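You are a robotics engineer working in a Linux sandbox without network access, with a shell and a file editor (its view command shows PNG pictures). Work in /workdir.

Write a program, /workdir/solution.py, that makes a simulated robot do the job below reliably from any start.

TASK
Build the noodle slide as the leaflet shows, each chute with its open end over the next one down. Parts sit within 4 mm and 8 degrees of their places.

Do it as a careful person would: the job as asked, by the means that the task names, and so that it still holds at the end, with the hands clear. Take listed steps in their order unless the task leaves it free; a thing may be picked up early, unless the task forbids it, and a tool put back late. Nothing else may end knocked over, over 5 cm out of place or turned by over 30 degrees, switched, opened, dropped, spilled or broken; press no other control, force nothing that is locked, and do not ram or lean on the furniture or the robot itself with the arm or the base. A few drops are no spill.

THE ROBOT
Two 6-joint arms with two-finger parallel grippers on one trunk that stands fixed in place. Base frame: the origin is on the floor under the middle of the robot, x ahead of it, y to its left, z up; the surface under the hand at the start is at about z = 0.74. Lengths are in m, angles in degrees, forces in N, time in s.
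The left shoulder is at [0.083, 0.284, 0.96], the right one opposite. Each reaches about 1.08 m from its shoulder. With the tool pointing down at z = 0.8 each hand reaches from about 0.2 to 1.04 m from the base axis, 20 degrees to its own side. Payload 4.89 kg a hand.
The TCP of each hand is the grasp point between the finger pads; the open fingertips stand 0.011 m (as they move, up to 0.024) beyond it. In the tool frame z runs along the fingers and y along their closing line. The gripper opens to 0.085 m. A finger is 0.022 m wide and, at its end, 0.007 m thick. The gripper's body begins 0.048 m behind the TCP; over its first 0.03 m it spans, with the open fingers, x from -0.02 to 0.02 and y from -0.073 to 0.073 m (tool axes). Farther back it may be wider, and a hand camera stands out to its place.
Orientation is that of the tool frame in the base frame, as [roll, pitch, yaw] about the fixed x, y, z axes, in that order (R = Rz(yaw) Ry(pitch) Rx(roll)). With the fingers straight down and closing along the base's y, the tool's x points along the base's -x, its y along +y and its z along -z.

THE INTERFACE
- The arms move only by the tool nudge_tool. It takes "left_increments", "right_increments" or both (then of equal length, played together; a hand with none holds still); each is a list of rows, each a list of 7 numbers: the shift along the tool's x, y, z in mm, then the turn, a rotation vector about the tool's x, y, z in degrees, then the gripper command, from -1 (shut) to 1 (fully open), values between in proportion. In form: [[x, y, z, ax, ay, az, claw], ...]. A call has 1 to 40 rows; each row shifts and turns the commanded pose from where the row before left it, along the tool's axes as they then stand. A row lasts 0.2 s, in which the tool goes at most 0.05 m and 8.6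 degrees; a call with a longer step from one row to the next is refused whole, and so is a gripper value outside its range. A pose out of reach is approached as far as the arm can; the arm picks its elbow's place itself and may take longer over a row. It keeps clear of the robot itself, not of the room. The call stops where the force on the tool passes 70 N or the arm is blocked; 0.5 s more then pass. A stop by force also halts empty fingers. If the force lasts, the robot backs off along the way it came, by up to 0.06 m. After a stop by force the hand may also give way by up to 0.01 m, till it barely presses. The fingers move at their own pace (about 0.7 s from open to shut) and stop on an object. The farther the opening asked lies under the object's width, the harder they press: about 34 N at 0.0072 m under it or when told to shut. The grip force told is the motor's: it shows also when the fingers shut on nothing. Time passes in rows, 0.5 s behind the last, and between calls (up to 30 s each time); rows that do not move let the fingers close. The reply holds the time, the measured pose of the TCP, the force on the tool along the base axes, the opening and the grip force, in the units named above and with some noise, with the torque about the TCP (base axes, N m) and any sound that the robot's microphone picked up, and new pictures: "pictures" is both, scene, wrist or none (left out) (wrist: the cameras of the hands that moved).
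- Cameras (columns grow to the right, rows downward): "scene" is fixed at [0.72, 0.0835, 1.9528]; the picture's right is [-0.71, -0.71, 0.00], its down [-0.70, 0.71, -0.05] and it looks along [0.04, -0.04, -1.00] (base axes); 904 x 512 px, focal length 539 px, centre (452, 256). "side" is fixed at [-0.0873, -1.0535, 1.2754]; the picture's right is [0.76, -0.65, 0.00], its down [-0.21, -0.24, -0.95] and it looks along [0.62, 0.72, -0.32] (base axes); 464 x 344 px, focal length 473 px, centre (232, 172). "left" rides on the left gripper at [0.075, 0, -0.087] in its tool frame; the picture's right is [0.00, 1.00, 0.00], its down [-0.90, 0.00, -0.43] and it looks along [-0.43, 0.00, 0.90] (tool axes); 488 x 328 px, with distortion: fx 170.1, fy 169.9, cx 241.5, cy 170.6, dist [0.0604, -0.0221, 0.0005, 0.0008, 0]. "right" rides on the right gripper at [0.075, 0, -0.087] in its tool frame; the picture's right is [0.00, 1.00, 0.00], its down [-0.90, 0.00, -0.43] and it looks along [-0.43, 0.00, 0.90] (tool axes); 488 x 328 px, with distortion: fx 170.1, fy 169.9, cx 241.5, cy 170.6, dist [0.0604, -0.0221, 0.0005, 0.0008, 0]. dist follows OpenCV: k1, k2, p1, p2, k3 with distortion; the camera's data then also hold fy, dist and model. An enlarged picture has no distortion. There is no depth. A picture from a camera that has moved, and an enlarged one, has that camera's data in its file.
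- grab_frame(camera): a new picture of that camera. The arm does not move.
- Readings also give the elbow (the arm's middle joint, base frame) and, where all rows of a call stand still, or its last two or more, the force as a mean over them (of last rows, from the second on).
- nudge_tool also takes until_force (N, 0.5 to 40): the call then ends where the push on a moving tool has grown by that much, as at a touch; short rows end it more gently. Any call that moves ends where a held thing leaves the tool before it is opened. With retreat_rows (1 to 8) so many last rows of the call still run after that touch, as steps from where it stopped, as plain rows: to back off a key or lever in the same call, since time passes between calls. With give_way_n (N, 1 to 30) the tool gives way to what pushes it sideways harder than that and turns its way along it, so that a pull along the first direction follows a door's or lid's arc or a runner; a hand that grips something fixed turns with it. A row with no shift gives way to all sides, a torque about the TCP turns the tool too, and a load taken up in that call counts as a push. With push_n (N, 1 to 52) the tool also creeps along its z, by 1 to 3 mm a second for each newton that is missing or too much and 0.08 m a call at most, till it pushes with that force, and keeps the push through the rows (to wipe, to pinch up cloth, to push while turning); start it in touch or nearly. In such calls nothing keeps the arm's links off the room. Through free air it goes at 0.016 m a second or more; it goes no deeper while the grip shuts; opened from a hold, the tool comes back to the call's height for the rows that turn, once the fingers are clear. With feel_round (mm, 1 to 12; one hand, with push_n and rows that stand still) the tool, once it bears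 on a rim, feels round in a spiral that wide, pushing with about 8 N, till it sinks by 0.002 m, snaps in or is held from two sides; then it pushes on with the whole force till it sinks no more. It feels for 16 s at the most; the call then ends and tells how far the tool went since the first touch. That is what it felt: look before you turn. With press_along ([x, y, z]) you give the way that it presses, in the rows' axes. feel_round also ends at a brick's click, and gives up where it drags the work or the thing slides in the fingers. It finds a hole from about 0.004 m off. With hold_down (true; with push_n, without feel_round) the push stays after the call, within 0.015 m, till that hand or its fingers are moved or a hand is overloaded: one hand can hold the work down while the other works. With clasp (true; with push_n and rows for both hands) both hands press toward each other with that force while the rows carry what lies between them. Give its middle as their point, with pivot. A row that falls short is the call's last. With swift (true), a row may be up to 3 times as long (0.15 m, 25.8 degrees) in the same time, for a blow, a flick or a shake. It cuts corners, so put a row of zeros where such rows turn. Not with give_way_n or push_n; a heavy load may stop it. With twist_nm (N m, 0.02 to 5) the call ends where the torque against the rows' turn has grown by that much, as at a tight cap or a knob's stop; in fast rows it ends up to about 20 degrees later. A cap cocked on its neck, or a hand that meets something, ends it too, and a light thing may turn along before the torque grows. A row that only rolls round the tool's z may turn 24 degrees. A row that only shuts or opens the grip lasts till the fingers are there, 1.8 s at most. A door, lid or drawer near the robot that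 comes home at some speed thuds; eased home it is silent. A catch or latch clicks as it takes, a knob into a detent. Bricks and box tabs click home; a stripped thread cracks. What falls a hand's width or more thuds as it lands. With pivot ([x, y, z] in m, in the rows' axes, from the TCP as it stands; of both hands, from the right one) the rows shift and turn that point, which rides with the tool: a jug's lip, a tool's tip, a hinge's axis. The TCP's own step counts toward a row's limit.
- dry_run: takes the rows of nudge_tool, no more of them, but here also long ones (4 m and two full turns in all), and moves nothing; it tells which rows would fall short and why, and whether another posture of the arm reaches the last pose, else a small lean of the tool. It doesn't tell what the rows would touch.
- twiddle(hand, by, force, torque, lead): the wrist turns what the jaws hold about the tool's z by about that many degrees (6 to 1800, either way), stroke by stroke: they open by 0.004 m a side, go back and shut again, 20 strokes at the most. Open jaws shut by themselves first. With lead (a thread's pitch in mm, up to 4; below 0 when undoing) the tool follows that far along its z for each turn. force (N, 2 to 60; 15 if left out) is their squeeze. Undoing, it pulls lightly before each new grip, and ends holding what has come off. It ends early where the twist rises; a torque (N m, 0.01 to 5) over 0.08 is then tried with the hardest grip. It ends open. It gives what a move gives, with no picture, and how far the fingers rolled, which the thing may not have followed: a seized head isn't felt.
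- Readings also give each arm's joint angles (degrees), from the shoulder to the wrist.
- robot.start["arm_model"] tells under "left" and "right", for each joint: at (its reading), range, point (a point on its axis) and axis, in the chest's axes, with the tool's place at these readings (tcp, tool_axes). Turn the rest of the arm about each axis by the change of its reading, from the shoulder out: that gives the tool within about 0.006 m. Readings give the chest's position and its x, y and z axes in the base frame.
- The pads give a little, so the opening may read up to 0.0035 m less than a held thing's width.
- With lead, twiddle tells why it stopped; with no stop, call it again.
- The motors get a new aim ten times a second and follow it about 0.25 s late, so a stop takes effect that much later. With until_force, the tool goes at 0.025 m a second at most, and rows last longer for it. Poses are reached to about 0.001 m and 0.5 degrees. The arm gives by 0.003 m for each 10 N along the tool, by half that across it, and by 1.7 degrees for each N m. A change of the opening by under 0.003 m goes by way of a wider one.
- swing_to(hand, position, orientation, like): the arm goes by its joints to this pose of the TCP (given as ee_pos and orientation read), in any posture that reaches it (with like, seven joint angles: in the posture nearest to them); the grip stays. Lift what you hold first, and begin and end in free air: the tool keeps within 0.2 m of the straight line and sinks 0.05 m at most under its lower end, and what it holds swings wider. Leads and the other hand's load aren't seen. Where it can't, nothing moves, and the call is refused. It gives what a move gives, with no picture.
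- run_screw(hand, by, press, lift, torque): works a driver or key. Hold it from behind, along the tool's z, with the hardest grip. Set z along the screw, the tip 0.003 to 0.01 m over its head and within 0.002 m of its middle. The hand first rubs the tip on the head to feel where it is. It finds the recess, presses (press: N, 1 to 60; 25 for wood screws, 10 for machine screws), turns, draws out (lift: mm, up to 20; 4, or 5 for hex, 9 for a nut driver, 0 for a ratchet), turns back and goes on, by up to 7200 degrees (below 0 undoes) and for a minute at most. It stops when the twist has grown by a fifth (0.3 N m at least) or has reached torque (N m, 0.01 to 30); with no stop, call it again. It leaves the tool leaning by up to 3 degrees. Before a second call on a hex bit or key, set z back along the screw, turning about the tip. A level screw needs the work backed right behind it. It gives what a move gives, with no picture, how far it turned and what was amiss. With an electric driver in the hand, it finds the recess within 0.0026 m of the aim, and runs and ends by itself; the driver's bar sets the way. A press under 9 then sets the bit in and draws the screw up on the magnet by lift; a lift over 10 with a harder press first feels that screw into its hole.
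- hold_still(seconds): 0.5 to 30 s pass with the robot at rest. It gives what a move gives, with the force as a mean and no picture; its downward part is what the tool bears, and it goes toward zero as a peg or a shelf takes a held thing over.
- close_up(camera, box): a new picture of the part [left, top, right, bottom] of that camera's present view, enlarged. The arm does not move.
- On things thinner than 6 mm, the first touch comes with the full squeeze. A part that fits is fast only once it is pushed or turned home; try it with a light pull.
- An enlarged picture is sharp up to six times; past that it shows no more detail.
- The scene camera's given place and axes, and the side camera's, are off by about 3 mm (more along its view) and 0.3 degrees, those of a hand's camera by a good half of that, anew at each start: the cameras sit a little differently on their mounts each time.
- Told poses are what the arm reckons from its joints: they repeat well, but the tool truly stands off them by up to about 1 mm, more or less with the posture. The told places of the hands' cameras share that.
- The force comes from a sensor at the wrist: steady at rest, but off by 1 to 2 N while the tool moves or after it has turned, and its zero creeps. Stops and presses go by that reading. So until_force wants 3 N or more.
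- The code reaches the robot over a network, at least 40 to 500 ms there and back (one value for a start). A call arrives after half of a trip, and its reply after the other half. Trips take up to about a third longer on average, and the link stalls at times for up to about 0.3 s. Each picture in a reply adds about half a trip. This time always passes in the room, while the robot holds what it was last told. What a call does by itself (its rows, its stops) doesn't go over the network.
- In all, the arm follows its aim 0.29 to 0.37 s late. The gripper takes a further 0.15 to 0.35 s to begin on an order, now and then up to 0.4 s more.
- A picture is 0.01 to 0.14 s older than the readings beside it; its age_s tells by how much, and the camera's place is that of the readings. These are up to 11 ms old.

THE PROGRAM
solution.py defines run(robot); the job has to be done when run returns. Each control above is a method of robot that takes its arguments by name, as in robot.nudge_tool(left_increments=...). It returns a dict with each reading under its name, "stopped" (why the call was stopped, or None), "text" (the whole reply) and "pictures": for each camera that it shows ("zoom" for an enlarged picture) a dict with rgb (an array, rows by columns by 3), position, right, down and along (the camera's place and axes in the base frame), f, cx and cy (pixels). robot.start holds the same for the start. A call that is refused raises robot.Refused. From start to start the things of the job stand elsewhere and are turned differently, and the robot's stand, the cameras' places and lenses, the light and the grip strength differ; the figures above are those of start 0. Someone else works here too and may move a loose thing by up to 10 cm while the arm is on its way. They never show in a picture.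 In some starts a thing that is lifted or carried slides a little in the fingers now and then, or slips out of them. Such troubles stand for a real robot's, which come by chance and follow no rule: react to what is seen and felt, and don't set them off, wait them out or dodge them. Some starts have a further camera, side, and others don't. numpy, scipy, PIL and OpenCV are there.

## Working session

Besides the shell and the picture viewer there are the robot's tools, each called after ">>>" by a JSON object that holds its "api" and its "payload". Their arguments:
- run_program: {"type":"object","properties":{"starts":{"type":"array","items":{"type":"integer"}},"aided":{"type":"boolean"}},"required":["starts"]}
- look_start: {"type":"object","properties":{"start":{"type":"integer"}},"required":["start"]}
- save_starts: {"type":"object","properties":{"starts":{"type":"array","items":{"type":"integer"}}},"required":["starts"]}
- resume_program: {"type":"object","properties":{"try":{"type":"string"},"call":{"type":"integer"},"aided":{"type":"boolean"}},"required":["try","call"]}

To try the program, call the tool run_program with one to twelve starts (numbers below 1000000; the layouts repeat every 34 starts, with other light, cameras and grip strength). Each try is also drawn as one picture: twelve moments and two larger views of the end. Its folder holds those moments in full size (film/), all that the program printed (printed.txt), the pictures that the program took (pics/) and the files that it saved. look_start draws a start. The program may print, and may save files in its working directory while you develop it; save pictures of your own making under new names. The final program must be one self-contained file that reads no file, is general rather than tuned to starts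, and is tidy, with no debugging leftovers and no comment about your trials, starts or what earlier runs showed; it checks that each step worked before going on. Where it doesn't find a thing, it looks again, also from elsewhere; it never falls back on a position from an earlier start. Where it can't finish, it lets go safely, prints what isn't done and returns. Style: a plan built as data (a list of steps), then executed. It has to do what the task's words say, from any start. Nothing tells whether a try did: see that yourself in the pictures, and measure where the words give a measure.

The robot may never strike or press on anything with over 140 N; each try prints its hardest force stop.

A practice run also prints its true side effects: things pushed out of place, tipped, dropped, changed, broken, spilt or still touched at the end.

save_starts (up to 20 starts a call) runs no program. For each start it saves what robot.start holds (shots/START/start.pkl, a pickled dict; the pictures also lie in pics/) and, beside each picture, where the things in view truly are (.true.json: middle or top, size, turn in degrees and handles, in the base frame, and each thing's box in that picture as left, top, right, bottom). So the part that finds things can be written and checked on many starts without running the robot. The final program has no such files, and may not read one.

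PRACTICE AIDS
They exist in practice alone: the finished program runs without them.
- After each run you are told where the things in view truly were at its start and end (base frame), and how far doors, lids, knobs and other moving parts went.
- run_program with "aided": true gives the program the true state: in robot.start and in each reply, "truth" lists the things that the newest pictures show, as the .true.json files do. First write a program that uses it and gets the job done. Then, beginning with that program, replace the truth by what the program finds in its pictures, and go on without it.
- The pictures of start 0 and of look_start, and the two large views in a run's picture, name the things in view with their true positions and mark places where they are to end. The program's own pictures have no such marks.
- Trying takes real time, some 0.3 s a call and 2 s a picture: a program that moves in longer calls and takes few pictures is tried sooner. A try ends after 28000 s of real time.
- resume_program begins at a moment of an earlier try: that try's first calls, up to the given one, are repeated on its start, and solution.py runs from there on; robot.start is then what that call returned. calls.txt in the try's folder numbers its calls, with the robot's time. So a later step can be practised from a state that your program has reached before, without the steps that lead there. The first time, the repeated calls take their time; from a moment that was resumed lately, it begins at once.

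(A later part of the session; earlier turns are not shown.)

>>> {"api": "run_program", "payload": {"starts": [0,3,7,9,15,16], "aided": true}}

```text
start 0: the program ran to its end; ended at 875 s after 481 calls; force stops 0; side effects: none; picture: runs/013_start0/film.png
truly, at the start (base frame, m): noodle slide base middle [0.879, -0.062, 0.765], turned -89.0 degrees; short post middle [0.687, 0.016, 0.764], turned -65.0 degrees; chute middle [0.677, -0.461, 0.765], turned 167.0 degrees; long post middle [0.737, 0.246, 0.786], turned -176.0 degrees; chute middle [0.776, -0.316, 0.765], turned -90.0 degrees; long post middle [0.8, 0.475, 0.782], turned -157.0 degrees; short post middle [0.985, 0.468, 0.764], turned -38.0 degrees; chute middle [0.855, -0.316, 0.765], turned -90.0 degrees; long post middle [0.714, 0.176, 0.786], turned -77.0 degrees; long post middle [1.026, 0.231, 0.782], turned 83.0 degrees; chute middle [0.934, -0.316, 0.765], turned -90.0 degrees; long post middle [0.882, 0.189, 0.786], turned -74.0 degrees; long post middle [0.673, 0.105, 0.782], turned 154.0 degrees; short post middle [0.748, 0.362, 0.768], turned 77.0 degrees; spout middle [0.67, -0.05, 0.759], turned 94.0 degrees; water wheel middle [0.905, -0.44, 0.769], turned -90.0 degrees
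truly, at the end (base frame, m): noodle slide base middle [0.879, -0.062, 0.765], turned -89.0 degrees; short post middle [0.847, -0.139, 0.778], turned -89.0 degrees; chute middle [0.847, -0.144, 0.811], turned 91.0 degrees; long post middle [0.912, -0.186, 0.796], turned -179.0 degrees; chute middle [0.736, -0.14, 0.761], turned -91.0 degrees; long post middle [0.958, 0.07, 0.868], turned -178.0 degrees; short post middle [0.958, 0.071, 0.922], turned -88.0 degrees; chute middle [0.959, -0.122, 0.883], turned -90.0 degrees; long post middle [0.957, 0.07, 0.796], turned 1.0 degrees; long post middle [0.959, -0.021, 0.796], turned 91.0 degrees; chute middle [0.917, -0.187, 0.847], turned -179.0 degrees; long post middle [0.959, -0.021, 0.868], turned -88.0 degrees; long post middle [0.96, -0.126, 0.796], turned 90.0 degrees; short post middle [0.96, -0.126, 0.85], turned 0.0 degrees; spout middle [0.67, -0.05, 0.759], turned 94.0 degrees; water wheel middle [0.846, -0.05, 0.782], turned -89.0 degrees
Setback: the chute cannot be put in place as it is held
Setback: the chute cannot be put in place as it is held
Setback: the chute cannot be put in place as it is held
Setback: the chute cannot be put in place as it is held
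Not done: the chute on the second peg (step 8)
Not done: the spout on the first peg (step 9)
 481   875 END cpu 44 built 14

start 3: the program ran to its end; ended at 1233 s after 520 calls; force stops 0; side effects: none; picture: runs/013_start3/film.png
truly, at the start (base frame, m): noodle slide base middle [0.836, 0.068, 0.765], turned -91.0 degrees; short post middle [0.869, 0.267, 0.768], turned 177.0 degrees; chute middle [0.67, -0.078, 0.762], turned -102.0 degrees; long post middle [0.639, 0.41, 0.782], turned 49.0 degrees; chute middle [0.776, -0.216, 0.765], turned -90.0 degrees; long post middle [0.849, 0.592, 0.782], turned 70.0 degrees; short post middle [0.7, 0.328, 0.768], turned -90.0 degrees; chute middle [0.831, -0.239, 0.765], turned -90.0 degrees; long post middle [0.993, 0.192, 0.782], turned 134.0 degrees; long post middle [0.94, 0.316, 0.786], turned -29.0 degrees; chute middle [1.073, -0.254, 0.761], turned -93.0 degrees; long post middle [0.834, 0.343, 0.786], turned 149.0 degrees; long post middle [0.654, 0.032, 0.782], turned 159.0 degrees; short post middle [1.041, 0.326, 0.764], turned 83.0 degrees; spout middle [0.697, -0.444, 0.759], turned -155.0 degrees; water wheel middle [0.905, -0.34, 0.769], turned -90.0 degrees
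truly, at the end (base frame, m): noodle slide base middle [0.836, 0.068, 0.765], turned -91.0 degrees; short post middle [0.803, -0.008, 0.778], turned 180.0 degrees; chute middle [0.803, -0.013, 0.811], turned 90.0 degrees; long post middle [0.916, 0.108, 0.868], turned -90.0 degrees; chute middle [0.915, 0.007, 0.883], turned -90.0 degrees; long post middle [0.866, -0.057, 0.796], turned 0.0 degrees; short post middle [0.917, 0.2, 0.922], turned 179.0 degrees; chute middle [0.871, -0.057, 0.847], turned 180.0 degrees; long post middle [0.915, 0.003, 0.796], turned 89.0 degrees; long post middle [0.916, 0.107, 0.796], turned -2.0 degrees; chute middle [0.916, 0.112, 0.919], turned -90.0 degrees; long post middle [0.917, 0.2, 0.868], turned 90.0 degrees; long post middle [0.917, 0.2, 0.796], turned -91.0 degrees; short post middle [0.915, 0.003, 0.85], turned 0.0 degrees; spout middle [0.917, 0.184, 0.953], turned -91.0 degrees; water wheel middle [0.803, 0.08, 0.782], turned -91.0 degrees
Setback: the short post is not between the fingers
Setback: the chute cannot be put in place as it is held
 520  1228 END cpu 51 built 16

start 7: the program ran to its end; ended at 918 s after 474 calls; force stops 0; side effects: none; picture: runs/013_start7/film.png
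truly, at the start (base frame, m): noodle slide base middle [0.83, 0.002, 0.765], turned -88.0 degrees; short post middle [0.994, 0.505, 0.764], turned -44.0 degrees; chute middle [0.697, -0.266, 0.765], turned -90.0 degrees; long post middle [0.784, 0.336, 0.786], turned -85.0 degrees; chute middle [0.776, -0.266, 0.765], turned -90.0 degrees; long post middle [0.65, 0.143, 0.782], turned -35.0 degrees; short post middle [0.664, -0.036, 0.764], turned -127.0 degrees; chute middle [0.855, -0.266, 0.765], turned -90.0 degrees; long post middle [0.624, 0.203, 0.782], turned -92.0 degrees; long post middle [0.886, 0.233, 0.786], turned -56.0 degrees; chute middle [0.934, -0.266, 0.765], turned -90.0 degrees; long post middle [0.873, 0.424, 0.786], turned -64.0 degrees; long post middle [0.978, 0.121, 0.782], turned -99.0 degrees; short post middle [0.611, 0.357, 0.764], turned -49.0 degrees; spout middle [0.723, -0.473, 0.759], turned 5.0 degrees; water wheel middle [0.905, -0.39, 0.769], turned -90.0 degrees
truly, at the end (base frame, m): noodle slide base middle [0.83, 0.002, 0.765], turned -88.0 degrees; short post middle [0.906, 0.136, 0.922], turned -88.0 degrees; chute middle [0.8, -0.08, 0.811], turned 92.0 degrees; long post middle [0.906, 0.136, 0.868], turned -88.0 degrees; chute middle [0.871, -0.123, 0.847], turned -178.0 degrees; long post middle [0.913, -0.06, 0.796], turned -88.0 degrees; short post middle [0.801, -0.076, 0.778], turned -178.0 degrees; chute middle [0.909, 0.049, 0.919], turned -88.0 degrees; long post middle [0.867, -0.122, 0.796], turned -88.0 degrees; long post middle [0.908, 0.045, 0.796], turned 2.0 degrees; chute middle [0.913, -0.056, 0.883], turned -88.0 degrees; long post middle [0.909, 0.044, 0.868], turned -178.0 degrees; long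 post middle [0.906, 0.136, 0.796], turned 2.0 degrees; short post middle [0.913, -0.06, 0.85], turned -88.0 degrees; spout middle [0.906, 0.12, 0.953], turned -88.0 degrees; water wheel middle [0.798, 0.013, 0.782], turned 92.0 degrees
 474   916 END cpu 40 built 16

start 9: the program ran to its end; ended at 644 s after 362 calls; force stops 0; side effects: none; picture: runs/013_start9/film.png
truly, at the start (base frame, m): noodle slide base middle [0.852, -0.098, 0.765], turned -92.0 degrees; short post middle [0.876, 0.112, 0.768], turned -144.0 degrees; chute middle [0.697, -0.366, 0.765], turned -90.0 degrees; long post middle [1.027, 0.199, 0.782], turned 58.0 degrees; chute middle [0.776, -0.366, 0.765], turned -90.0 degrees; long post middle [0.626, 0.276, 0.782], turned -103.0 degrees; short post middle [0.696, -0.053, 0.764], turned -97.0 degrees; chute middle [0.855, -0.366, 0.765], turned -90.0 degrees; long post middle [0.687, 0.037, 0.782], turned -80.0 degrees; long post middle [0.852, 0.322, 0.786], turned -157.0 degrees; chute middle [1.083, -0.361, 0.761], turned 15.0 degrees; long post middle [0.947, 0.123, 0.786], turned -120.0 degrees; long post middle [0.628, -0.023, 0.782], turned -123.0 degrees; short post middle [0.797, 0.196, 0.768], turned -163.0 degrees; spout middle [0.759, -0.608, 0.759], turned 38.0 degrees; water wheel middle [0.905, -0.49, 0.769], turned -90.0 degrees
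truly, at the end (base frame, m): noodle slide base middle [0.852, -0.098, 0.765], turned -92.0 degrees; short post middle [0.937, 0.031, 0.922], turned 178.0 degrees; chute middle [0.697, -0.366, 0.765], turned -90.0 degrees; long post middle [0.938, 0.031, 0.868], turned -3.0 degrees; chute middle [0.776, -0.366, 0.765], turned -90.0 degrees; long post middle [0.93, -0.166, 0.796], turned 176.0 degrees; short post middle [0.782, -0.101, 0.768], turned -129.0 degrees; chute middle [0.855, -0.366, 0.765], turned -90.0 degrees; long post middle [0.938, 0.031, 0.796], turned -2.0 degrees; long post middle [0.933, -0.061, 0.868], turned 178.0 degrees; chute middle [1.083, -0.361, 0.761], turned 15.0 degrees; long post middle [0.879, -0.225, 0.796], turned 178.0 degrees; long post middle [0.934, -0.061, 0.796], turned 177.0 degrees; short post middle [0.817, -0.174, 0.778], turned 179.0 degrees; spout middle [0.759, -0.608, 0.759], turned 38.0 degrees; water wheel middle [0.823, -0.085, 0.782], turned -92.0 degrees
Setback: the cup is not between the fingers
Setback: the short post is not in the fingers
Setback: no grip is free on a short post
Setback: no grip is free on a short post
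Setback: no grip is free on a short post
Setback: no grip is free on a short post
Not done: the short post on the third peg (step 4)
Not done: the chute on the fifth peg (step 5)
Not done: the chute on the fourth peg (step 6)
Not done: the chute on the third peg (step 7)
Not done: the chute on the second peg (step 8)
Not done: the spout on the first peg (step 9)
 362   636 END cpu 41 built 10

start 15: the program ran to its end; ended at 617 s after 317 calls; force stops 0; side effects: none; picture: runs/013_start15/film.png
truly, at the start (base frame, m): noodle slide base middle [0.886, -0.151, 0.765], turned -91.0 degrees; short post middle [1.006, 0.121, 0.768], turned 61.0 degrees; chute middle [0.71, -0.271, 0.761], turned 81.0 degrees; long post middle [0.932, 0.144, 0.786], turned 10.0 degrees; chute middle [0.777, -0.393, 0.765], turned -164.0 degrees; long post middle [0.796, 0.196, 0.786], turned -8.0 degrees; short post middle [0.676, -0.039, 0.764], turned 130.0 degrees; chute middle [0.947, -0.654, 0.761], turned -174.0 degrees; long post middle [0.705, -0.166, 0.782], turned 39.0 degrees; long post middle [0.927, 0.253, 0.786], turned 96.0 degrees; chute middle [0.973, -0.4, 0.765], turned -128.0 degrees; long post middle [0.737, -0.01, 0.782], turned 19.0 degrees; long post middle [0.725, -0.106, 0.782], turned -128.0 degrees; short post middle [1.069, 0.227, 0.764], turned 65.0 degrees; spout middle [0.827, -0.524, 0.763], turned 26.0 degrees; water wheel middle [0.955, -0.54, 0.769], turned -90.0 degrees
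truly, at the end (base frame, m): noodle slide base middle [0.886, -0.151, 0.765], turned -91.0 degrees; short post middle [0.969, -0.022, 0.922], turned 89.0 degrees; chute middle [0.71, -0.271, 0.761], turned 81.0 degrees; long post middle [0.966, -0.113, 0.868], turned -2.0 degrees; chute middle [0.777, -0.393, 0.765], turned -164.0 degrees; long post middle [0.915, -0.277, 0.796], turned -1.0 degrees; short post middle [0.852, -0.227, 0.778], turned 89.0 degrees; chute middle [0.947, -0.654, 0.761], turned -174.0 degrees; long post middle [0.969, -0.021, 0.796], turned -1.0 degrees; long post middle [0.969, -0.022, 0.868], turned 90.0 degrees; chute middle [0.973, -0.399, 0.765], turned -128.0 degrees; long post middle [0.967, -0.113, 0.796], turned -1.0 degrees; long post middle [0.964, -0.218, 0.796], turned -91.0 degrees; short post middle [1.069, 0.227, 0.764], turned 65.0 degrees; spout middle [0.827, -0.524, 0.763], turned 26.0 degrees; water wheel middle [0.855, -0.139, 0.782], turned 89.0 degrees
Setback: no grip is free on a short post
Setback: no grip is free on a short post
Setback: no grip is free on a short post
Setback: no grip is free on a short post
Not done: the short post on the third peg (step 4)
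Not done: the chute on the fifth peg (step 5)
Not done: the chute on the fourth peg (step 6)
Not done: the chute on the third peg (step 7)
Not done: the chute on the second peg (step 8)
Not done: the spout on the first peg (step 9)
 317   597 END cpu 39 built 10

start 16: the program ran to its end; ended at 246 s after 128 calls; force stops 0; side effects: slide wheel on the floor; picture: runs/013_start16/film.png
truly, at the start (base frame, m): noodle slide base middle [0.808, -0.106, 0.765], turned -2.0 degrees; short post middle [0.681, 0.086, 0.764], turned -144.0 degrees; chute middle [0.765, -0.307, 0.765], turned 73.0 degrees; long post middle [0.898, 0.104, 0.782], turned 100.0 degrees; chute middle [0.813, -0.532, 0.761], turned -75.0 degrees; long post middle [0.621, 0.312, 0.782], turned 109.0 degrees; short post middle [0.688, 0.468, 0.764], turned 156.0 degrees; chute middle [0.855, -0.316, 0.765], turned -90.0 degrees; long post middle [0.787, 0.429, 0.782], turned 11.0 degrees; long post middle [0.809, 0.271, 0.786], turned 179.0 degrees; chute middle [1.101, -0.411, 0.761], turned 97.0 degrees; long post middle [0.909, 0.043, 0.782], turned -119.0 degrees; long post middle [0.717, 0.324, 0.786], turned 155.0 degrees; short post middle [0.715, 0.169, 0.768], turned 178.0 degrees; spout middle [0.663, -0.54, 0.759], turned -140.0 degrees; water wheel middle [0.905, -0.44, 0.769], turned -90.0 degrees
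truly, at the end (base frame, m): noodle slide base middle [0.808, -0.106, 0.765], turned -2.0 degrees; short post middle [0.681, 0.086, 0.764], turned -144.0 degrees; chute middle [0.765, -0.307, 0.765], turned 73.0 degrees; long post middle [0.898, 0.104, 0.782], turned 100.0 degrees; chute middle [0.813, -0.532, 0.761], turned -75.0 degrees; long post middle [0.621, 0.312, 0.782], turned 109.0 degrees; short post middle [0.688, 0.468, 0.764], turned 156.0 degrees; chute middle [0.855, -0.316, 0.765], turned -90.0 degrees; long post middle [0.787, 0.429, 0.782], turned 11.0 degrees; long post middle [0.809, 0.271, 0.786], turned 179.0 degrees; chute middle [0.991, -0.524, 0.761], turned 45.0 degrees; long post middle [0.909, 0.043, 0.782], turned -119.0 degrees; long post middle [0.717, 0.324, 0.786], turned 155.0 degrees; short post middle [0.715, 0.169, 0.768], turned 178.0 degrees; spout middle [0.663, -0.54, 0.759], turned -140.0 degrees; water wheel middle [1.386, -1.332, 0.022], turned 120.0 degrees
Setback: a water wheel is not where it was
Setback: a water wheel is not where it was
Setback: a water wheel is not where it was
Not done: the water wheel on the forks (step 2)
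Not done: the cup on the ring (step 2)
Not done: the long post on the first peg (step 3)
Not done: the long post on the second peg (step 3)
Not done: the long post on the third peg (step 3)
Not done: the long post on the fourth peg (step 3)
Not done: the short post on the fifth peg (step 3)
Not done: the long post on the first peg (step 4)
Not done: the long post on the second peg (step 4)
Not done: the short post on the first peg (step 4)
Not done: the short post on the third peg (step 4)
Not done: the chute on the fifth peg (step 5)
Not done: the chute on the fourth peg (step 6)
Not done: the chute on the third peg (step 7)
Not done: the chute on the second peg (step 8)
Not done: the spout on the first peg (step 9)
 128   246 END cpu 28 built 0
```

```bash
cd /workdir; for d in runs/013_*; do echo "== $d"; grep -e SETBACK -e survey -e audit -e stopped -e text -e 'set down' -e Error $d/log.txt | cut -c1-220; done
```

```text
== runs/013_start0
  47    60 survey 10s base (877.9 -62.4 740.0 y-89.4 t0.0) leaflet (1021.0 -39.5 742.3 y1.3 t1.2) missing [] built 0 odd []
  65   102   set down (930.0 -520.0 762.0 y90.0 t0.0)
 390   697 SETBACK the chute cannot be put in place as it is held [0.42, 0.69] (975.0 -22.5 935.1 y-89.9 t9.7)
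 405   721 audit [0.74, 0.78, 0.81, 0.65, 0.67, 0.74, 0.55] 14
 405   721 survey 2s base (878.0 -62.1 740.0 y-89.4 t0.0) leaflet (1021.0 -39.7 742.2 y1.3 t1.2) missing [] built 14 odd []
 418   750 SETBACK the chute cannot be put in place as it is held [0.36, 0.68] (976.0 -21.1 936.3 y-89.0 t11.9)
 433   772 audit [0.74, 0.78, 0.81, 0.65, 0.66, 0.74, 0.56] 14
 433   772 survey 2s base (878.0 -62.1 740.0 y-89.4 t0.0) leaflet (1021.0 -39.7 742.2 y1.3 t1.2) missing [] built 14 odd []
 446   800 SETBACK the chute cannot be put in place as it is held [0.35, 0.66] (974.7 -22.4 935.8 y-90.5 t9.6)
 461   823 audit [0.74, 0.78, 0.81, 0.66, 0.66, 0.74, 0.56] 14
 461   823 survey 2s base (878.0 -62.1 740.0 y-89.4 t0.0) leaflet (1021.0 -39.6 742.2 y1.3 t1.2) missing [] built 14 odd []
 474   852 SETBACK the chute cannot be put in place as it is held [0.35, 0.69] (972.5 -21.6 937.6 y-90.1 t8.3)
== runs/013_start15
  48    70 survey 11s base (885.6 -150.9 740.0 y-91.5 t0.0) leaflet None missing [] built 0 odd []
  66   121   set down (810.0 -620.0 762.0 y135.0 t0.0)
 289   587 SETBACK no grip is free on a short post [] (968.0 -21.8 898.3 y-91.4 t0.7)
 299   597 audit [0.65, 0.64, 0.63, 0.73, 0.72, 0.62, 0.66] 10
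 299   597 survey 3s base (885.7 -150.8 740.0 y-91.5 t0.0) leaflet None missing [] built 10 odd []
 299   597 SETBACK no grip is free on a short post [] (854.7 -138.2 782.0 y-91.7 t0.0)
 308   597 audit [0.64, 0.65, 0.63, 0.74, 0.72, 0.62, 0.66] 10
 308   597 survey 2s base (885.7 -150.8 740.0 y-91.5 t0.0) leaflet None missing [] built 10 odd []
 308   597 SETBACK no grip is free on a short post [] (854.7 -138.2 782.0 y-91.7 t0.0)
 317   597 audit [0.64, 0.64, 0.63, 0.74, 0.73, 0.62, 0.69] 10
 317   597 survey 2s base (885.7 -150.8 740.0 y-91.5 t0.0) leaflet None missing [] built 10 odd []
 317   597 SETBACK no grip is free on a short post [] (854.7 -138.2 782.0 y-91.7 t0.0)
== runs/013_start16
  46    61 survey 9s base (808.4 -105.4 740.0 y-1.6 t0.0) leaflet (1037.7 -91.7 746.3 y6.4 t1.4) missing [] built 0 odd []
  64   103   set down (993.1 -516.9 740.0 y45.0 t0.0)
  80   135    text: ['heard: thud, thud']
  82   139   set down (890.0 -640.0 762.0 y15.0 t0.0)
  85   140 SETBACK a water wheel is not where it was [0.09] (894.1 -641.2 759.0 y-1.7 t0.0)
  97   164 audit [0.02] 0
 103   181 survey 7s base (808.4 -105.4 740.0 y-1.6 t0.0) leaflet (1037.7 -91.7 746.2 y6.4 t1.4) missing [] built 0 odd []
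 106   190 SETBACK a water wheel is not where it was [0.03] (805.9 -860.6 764.5 y138.3 t0.0)
 118   215 audit [0.02] 0
 124   231 survey 7s base (808.4 -105.4 740.0 y-1.6 t0.0) leaflet (1037.7 -91.7 746.3 y6.4 t1.4) missing [] built 0 odd []
 127   240 SETBACK a water wheel is not where it was [0.05] (521.7 -743.8 764.6 y102.6 t0.0)
== runs/013_start3
  45    81 survey 13s base (834.7 68.3 740.1 y-90.4 t0.0) leaflet (1041.4 60.0 745.4 y3.7 t1.2) missing [] built 0 odd [('chute', '(774.3 -205.3 746.8 y93.5 t22.8)')]
  64   150   set down (990.0 520.0 740.0 y45.0 t0.0)
  83   203   set down (910.0 -420.0 762.0 y0.0 t0.0)
 316   736 SETBACK the short post is not between the fingers [] (1040.2 325.6 740.4 y-6.9 t0.1)
 330   773 audit [0.68, 0.57, 0.61, 0.71, 0.7, 0.65, 0.63, 0.05] 10
 330   773 survey 2s base (834.7 68.3 739.9 y-90.3 t0.0) leaflet (1041.5 60.0 745.4 y3.7 t1.2) missing [] built 10 odd [('chute', '(774.3 -205.3 746.8 y93.5 t22.8)')]
 436  1026 SETBACK the chute cannot be put in place as it is held [0.48, 0.73] (936.3 108.0 931.0 y-90.6 t13.7)
 449  1055 audit [0.85, 0.82, 0.76, 0.68, 0.56, 0.65, 0.59] 14
 449  1055 survey 2s base (834.4 68.1 740.0 y-90.4 t0.0) leaflet (1041.5 60.0 745.4 y3.7 t1.2) missing [] built 14 odd []
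 490  1163   set down (694.2 55.7 740.0 y-105.0 t0.0)
 520  1228 audit [0.65, 0.78, 0.85, 0.83, 0.76, 0.65, 0.59] 16
 520  1228 survey 2s base (834.5 68.1 739.9 y-90.4 t0.0) leaflet (1041.5 60.0 745.4 y3.7 t1.2) missing [] built 16 odd []
== runs/013_start7
  47    60 survey 9s base (829.9 2.1 740.1 y-87.9 t0.0) leaflet (1011.8 7.8 745.2 y1.3 t1.3) missing [] built 0 odd []
  66   116   set down (630.0 60.0 740.0 y75.0 t0.0)
  86   166   set down (910.0 -480.0 762.0 y-120.0 t0.0)
 442   861   set down (690.0 136.3 740.0 y-90.0 t0.0)
 474   916 audit [0.67, 0.82, 0.87, 0.84, 0.82, 0.64, 0.57] 16
 474   916 survey 2s base (830.3 2.0 740.2 y-87.8 t0.0) leaflet (1012.0 7.7 745.5 y1.1 t1.1) missing [] built 16 odd []
== runs/013_start9
  47    58 survey 9s base (850.3 -97.9 740.1 y-92.4 t0.0) leaflet (1036.0 -78.2 745.1 y0.6 t1.3) missing [] built 0 odd []
  65   100   set down (910.0 -580.0 762.0 y-135.0 t0.0)
  93   160 SETBACK the cup is not between the fingers [] (918.6 220.4 744.1 y0.7 t0.1)
 109   188 audit [0.65, 0.04] 1
 109   188 survey 3s base (850.2 -97.9 740.1 y-92.4 t0.0) leaflet (1036.0 -78.2 745.1 y0.6 t1.3) missing [] built 1 odd []
 234   443    stopped: stopped in row 14 (right hand): the held thing left the tool; the commanded pose is now the measured one
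 234   443 SETBACK the short post is not in the fingers [] (693.5 -53.2 742.0 y-7.0 t0.1)
 248   468 audit [0.7, 0.68, 0.69, 0.71, 0.67, 0.7, 0.02] 6
 248   468 survey 3s base (850.3 -97.8 740.1 y-92.4 t0.0) leaflet (1036.0 -78.2 745.1 y0.6 t1.3) missing [] built 6 odd [('short post', '(762.0 -86.0 768.4 y50.6 t89.0)')]
 337   628 SETBACK no grip is free on a short post [] (937.1 31.6 898.3 y-92.1 t1.0)
 346   636 audit [0.68, 0.6, 0.64, 0.72, 0.68, 0.68, 0.7] 10
 346   636 survey 2s base (850.3 -97.8 740.1 y-92.4 t0.0) leaflet (1036.0 -78.2 745.1 y0.6 t1.2) missing [] built 10 odd [('short post', '(762.0 -86.0 768.4 y50.6 t89.0)')]
 346   636 SETBACK no grip is free on a short post [] (821.4 -84.7 782.1 y-91.7 t0.0)
 354   636 audit [0.67, 0.6, 0.63, 0.7, 0.68, 0.68, 0.7] 10
 354   636 survey 2s base (850.2 -97.8 740.2 y-92.4 t0.0) leaflet (1036.0 -78.2 745.1 y0.6 t1.2) missing [] built 10 odd [('short post', '(762.0 -86.0 768.4 y50.6 t89.0)')]
 354   636 SETBACK no grip is free on a short post [] (821.4 -84.7 782.1 y-91.7 t0.1)
 362   636 audit [0.67, 0.59, 0.63, 0.72, 0.68, 0.67, 0.71] 10
 362   636 survey 2s base (850.2 -97.8 740.2 y-92.4 t0.0) leaflet (1036.0 -78.2 745.1 y0.6 t1.2) missing [] built 10 odd [('short post', '(762.0 -86.0 768.4 y50.6 t89.0)')]
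 362   636 SETBACK no grip is free on a short post [] (821.4 -84.7 782.1 y-91.7 t0.0)
```

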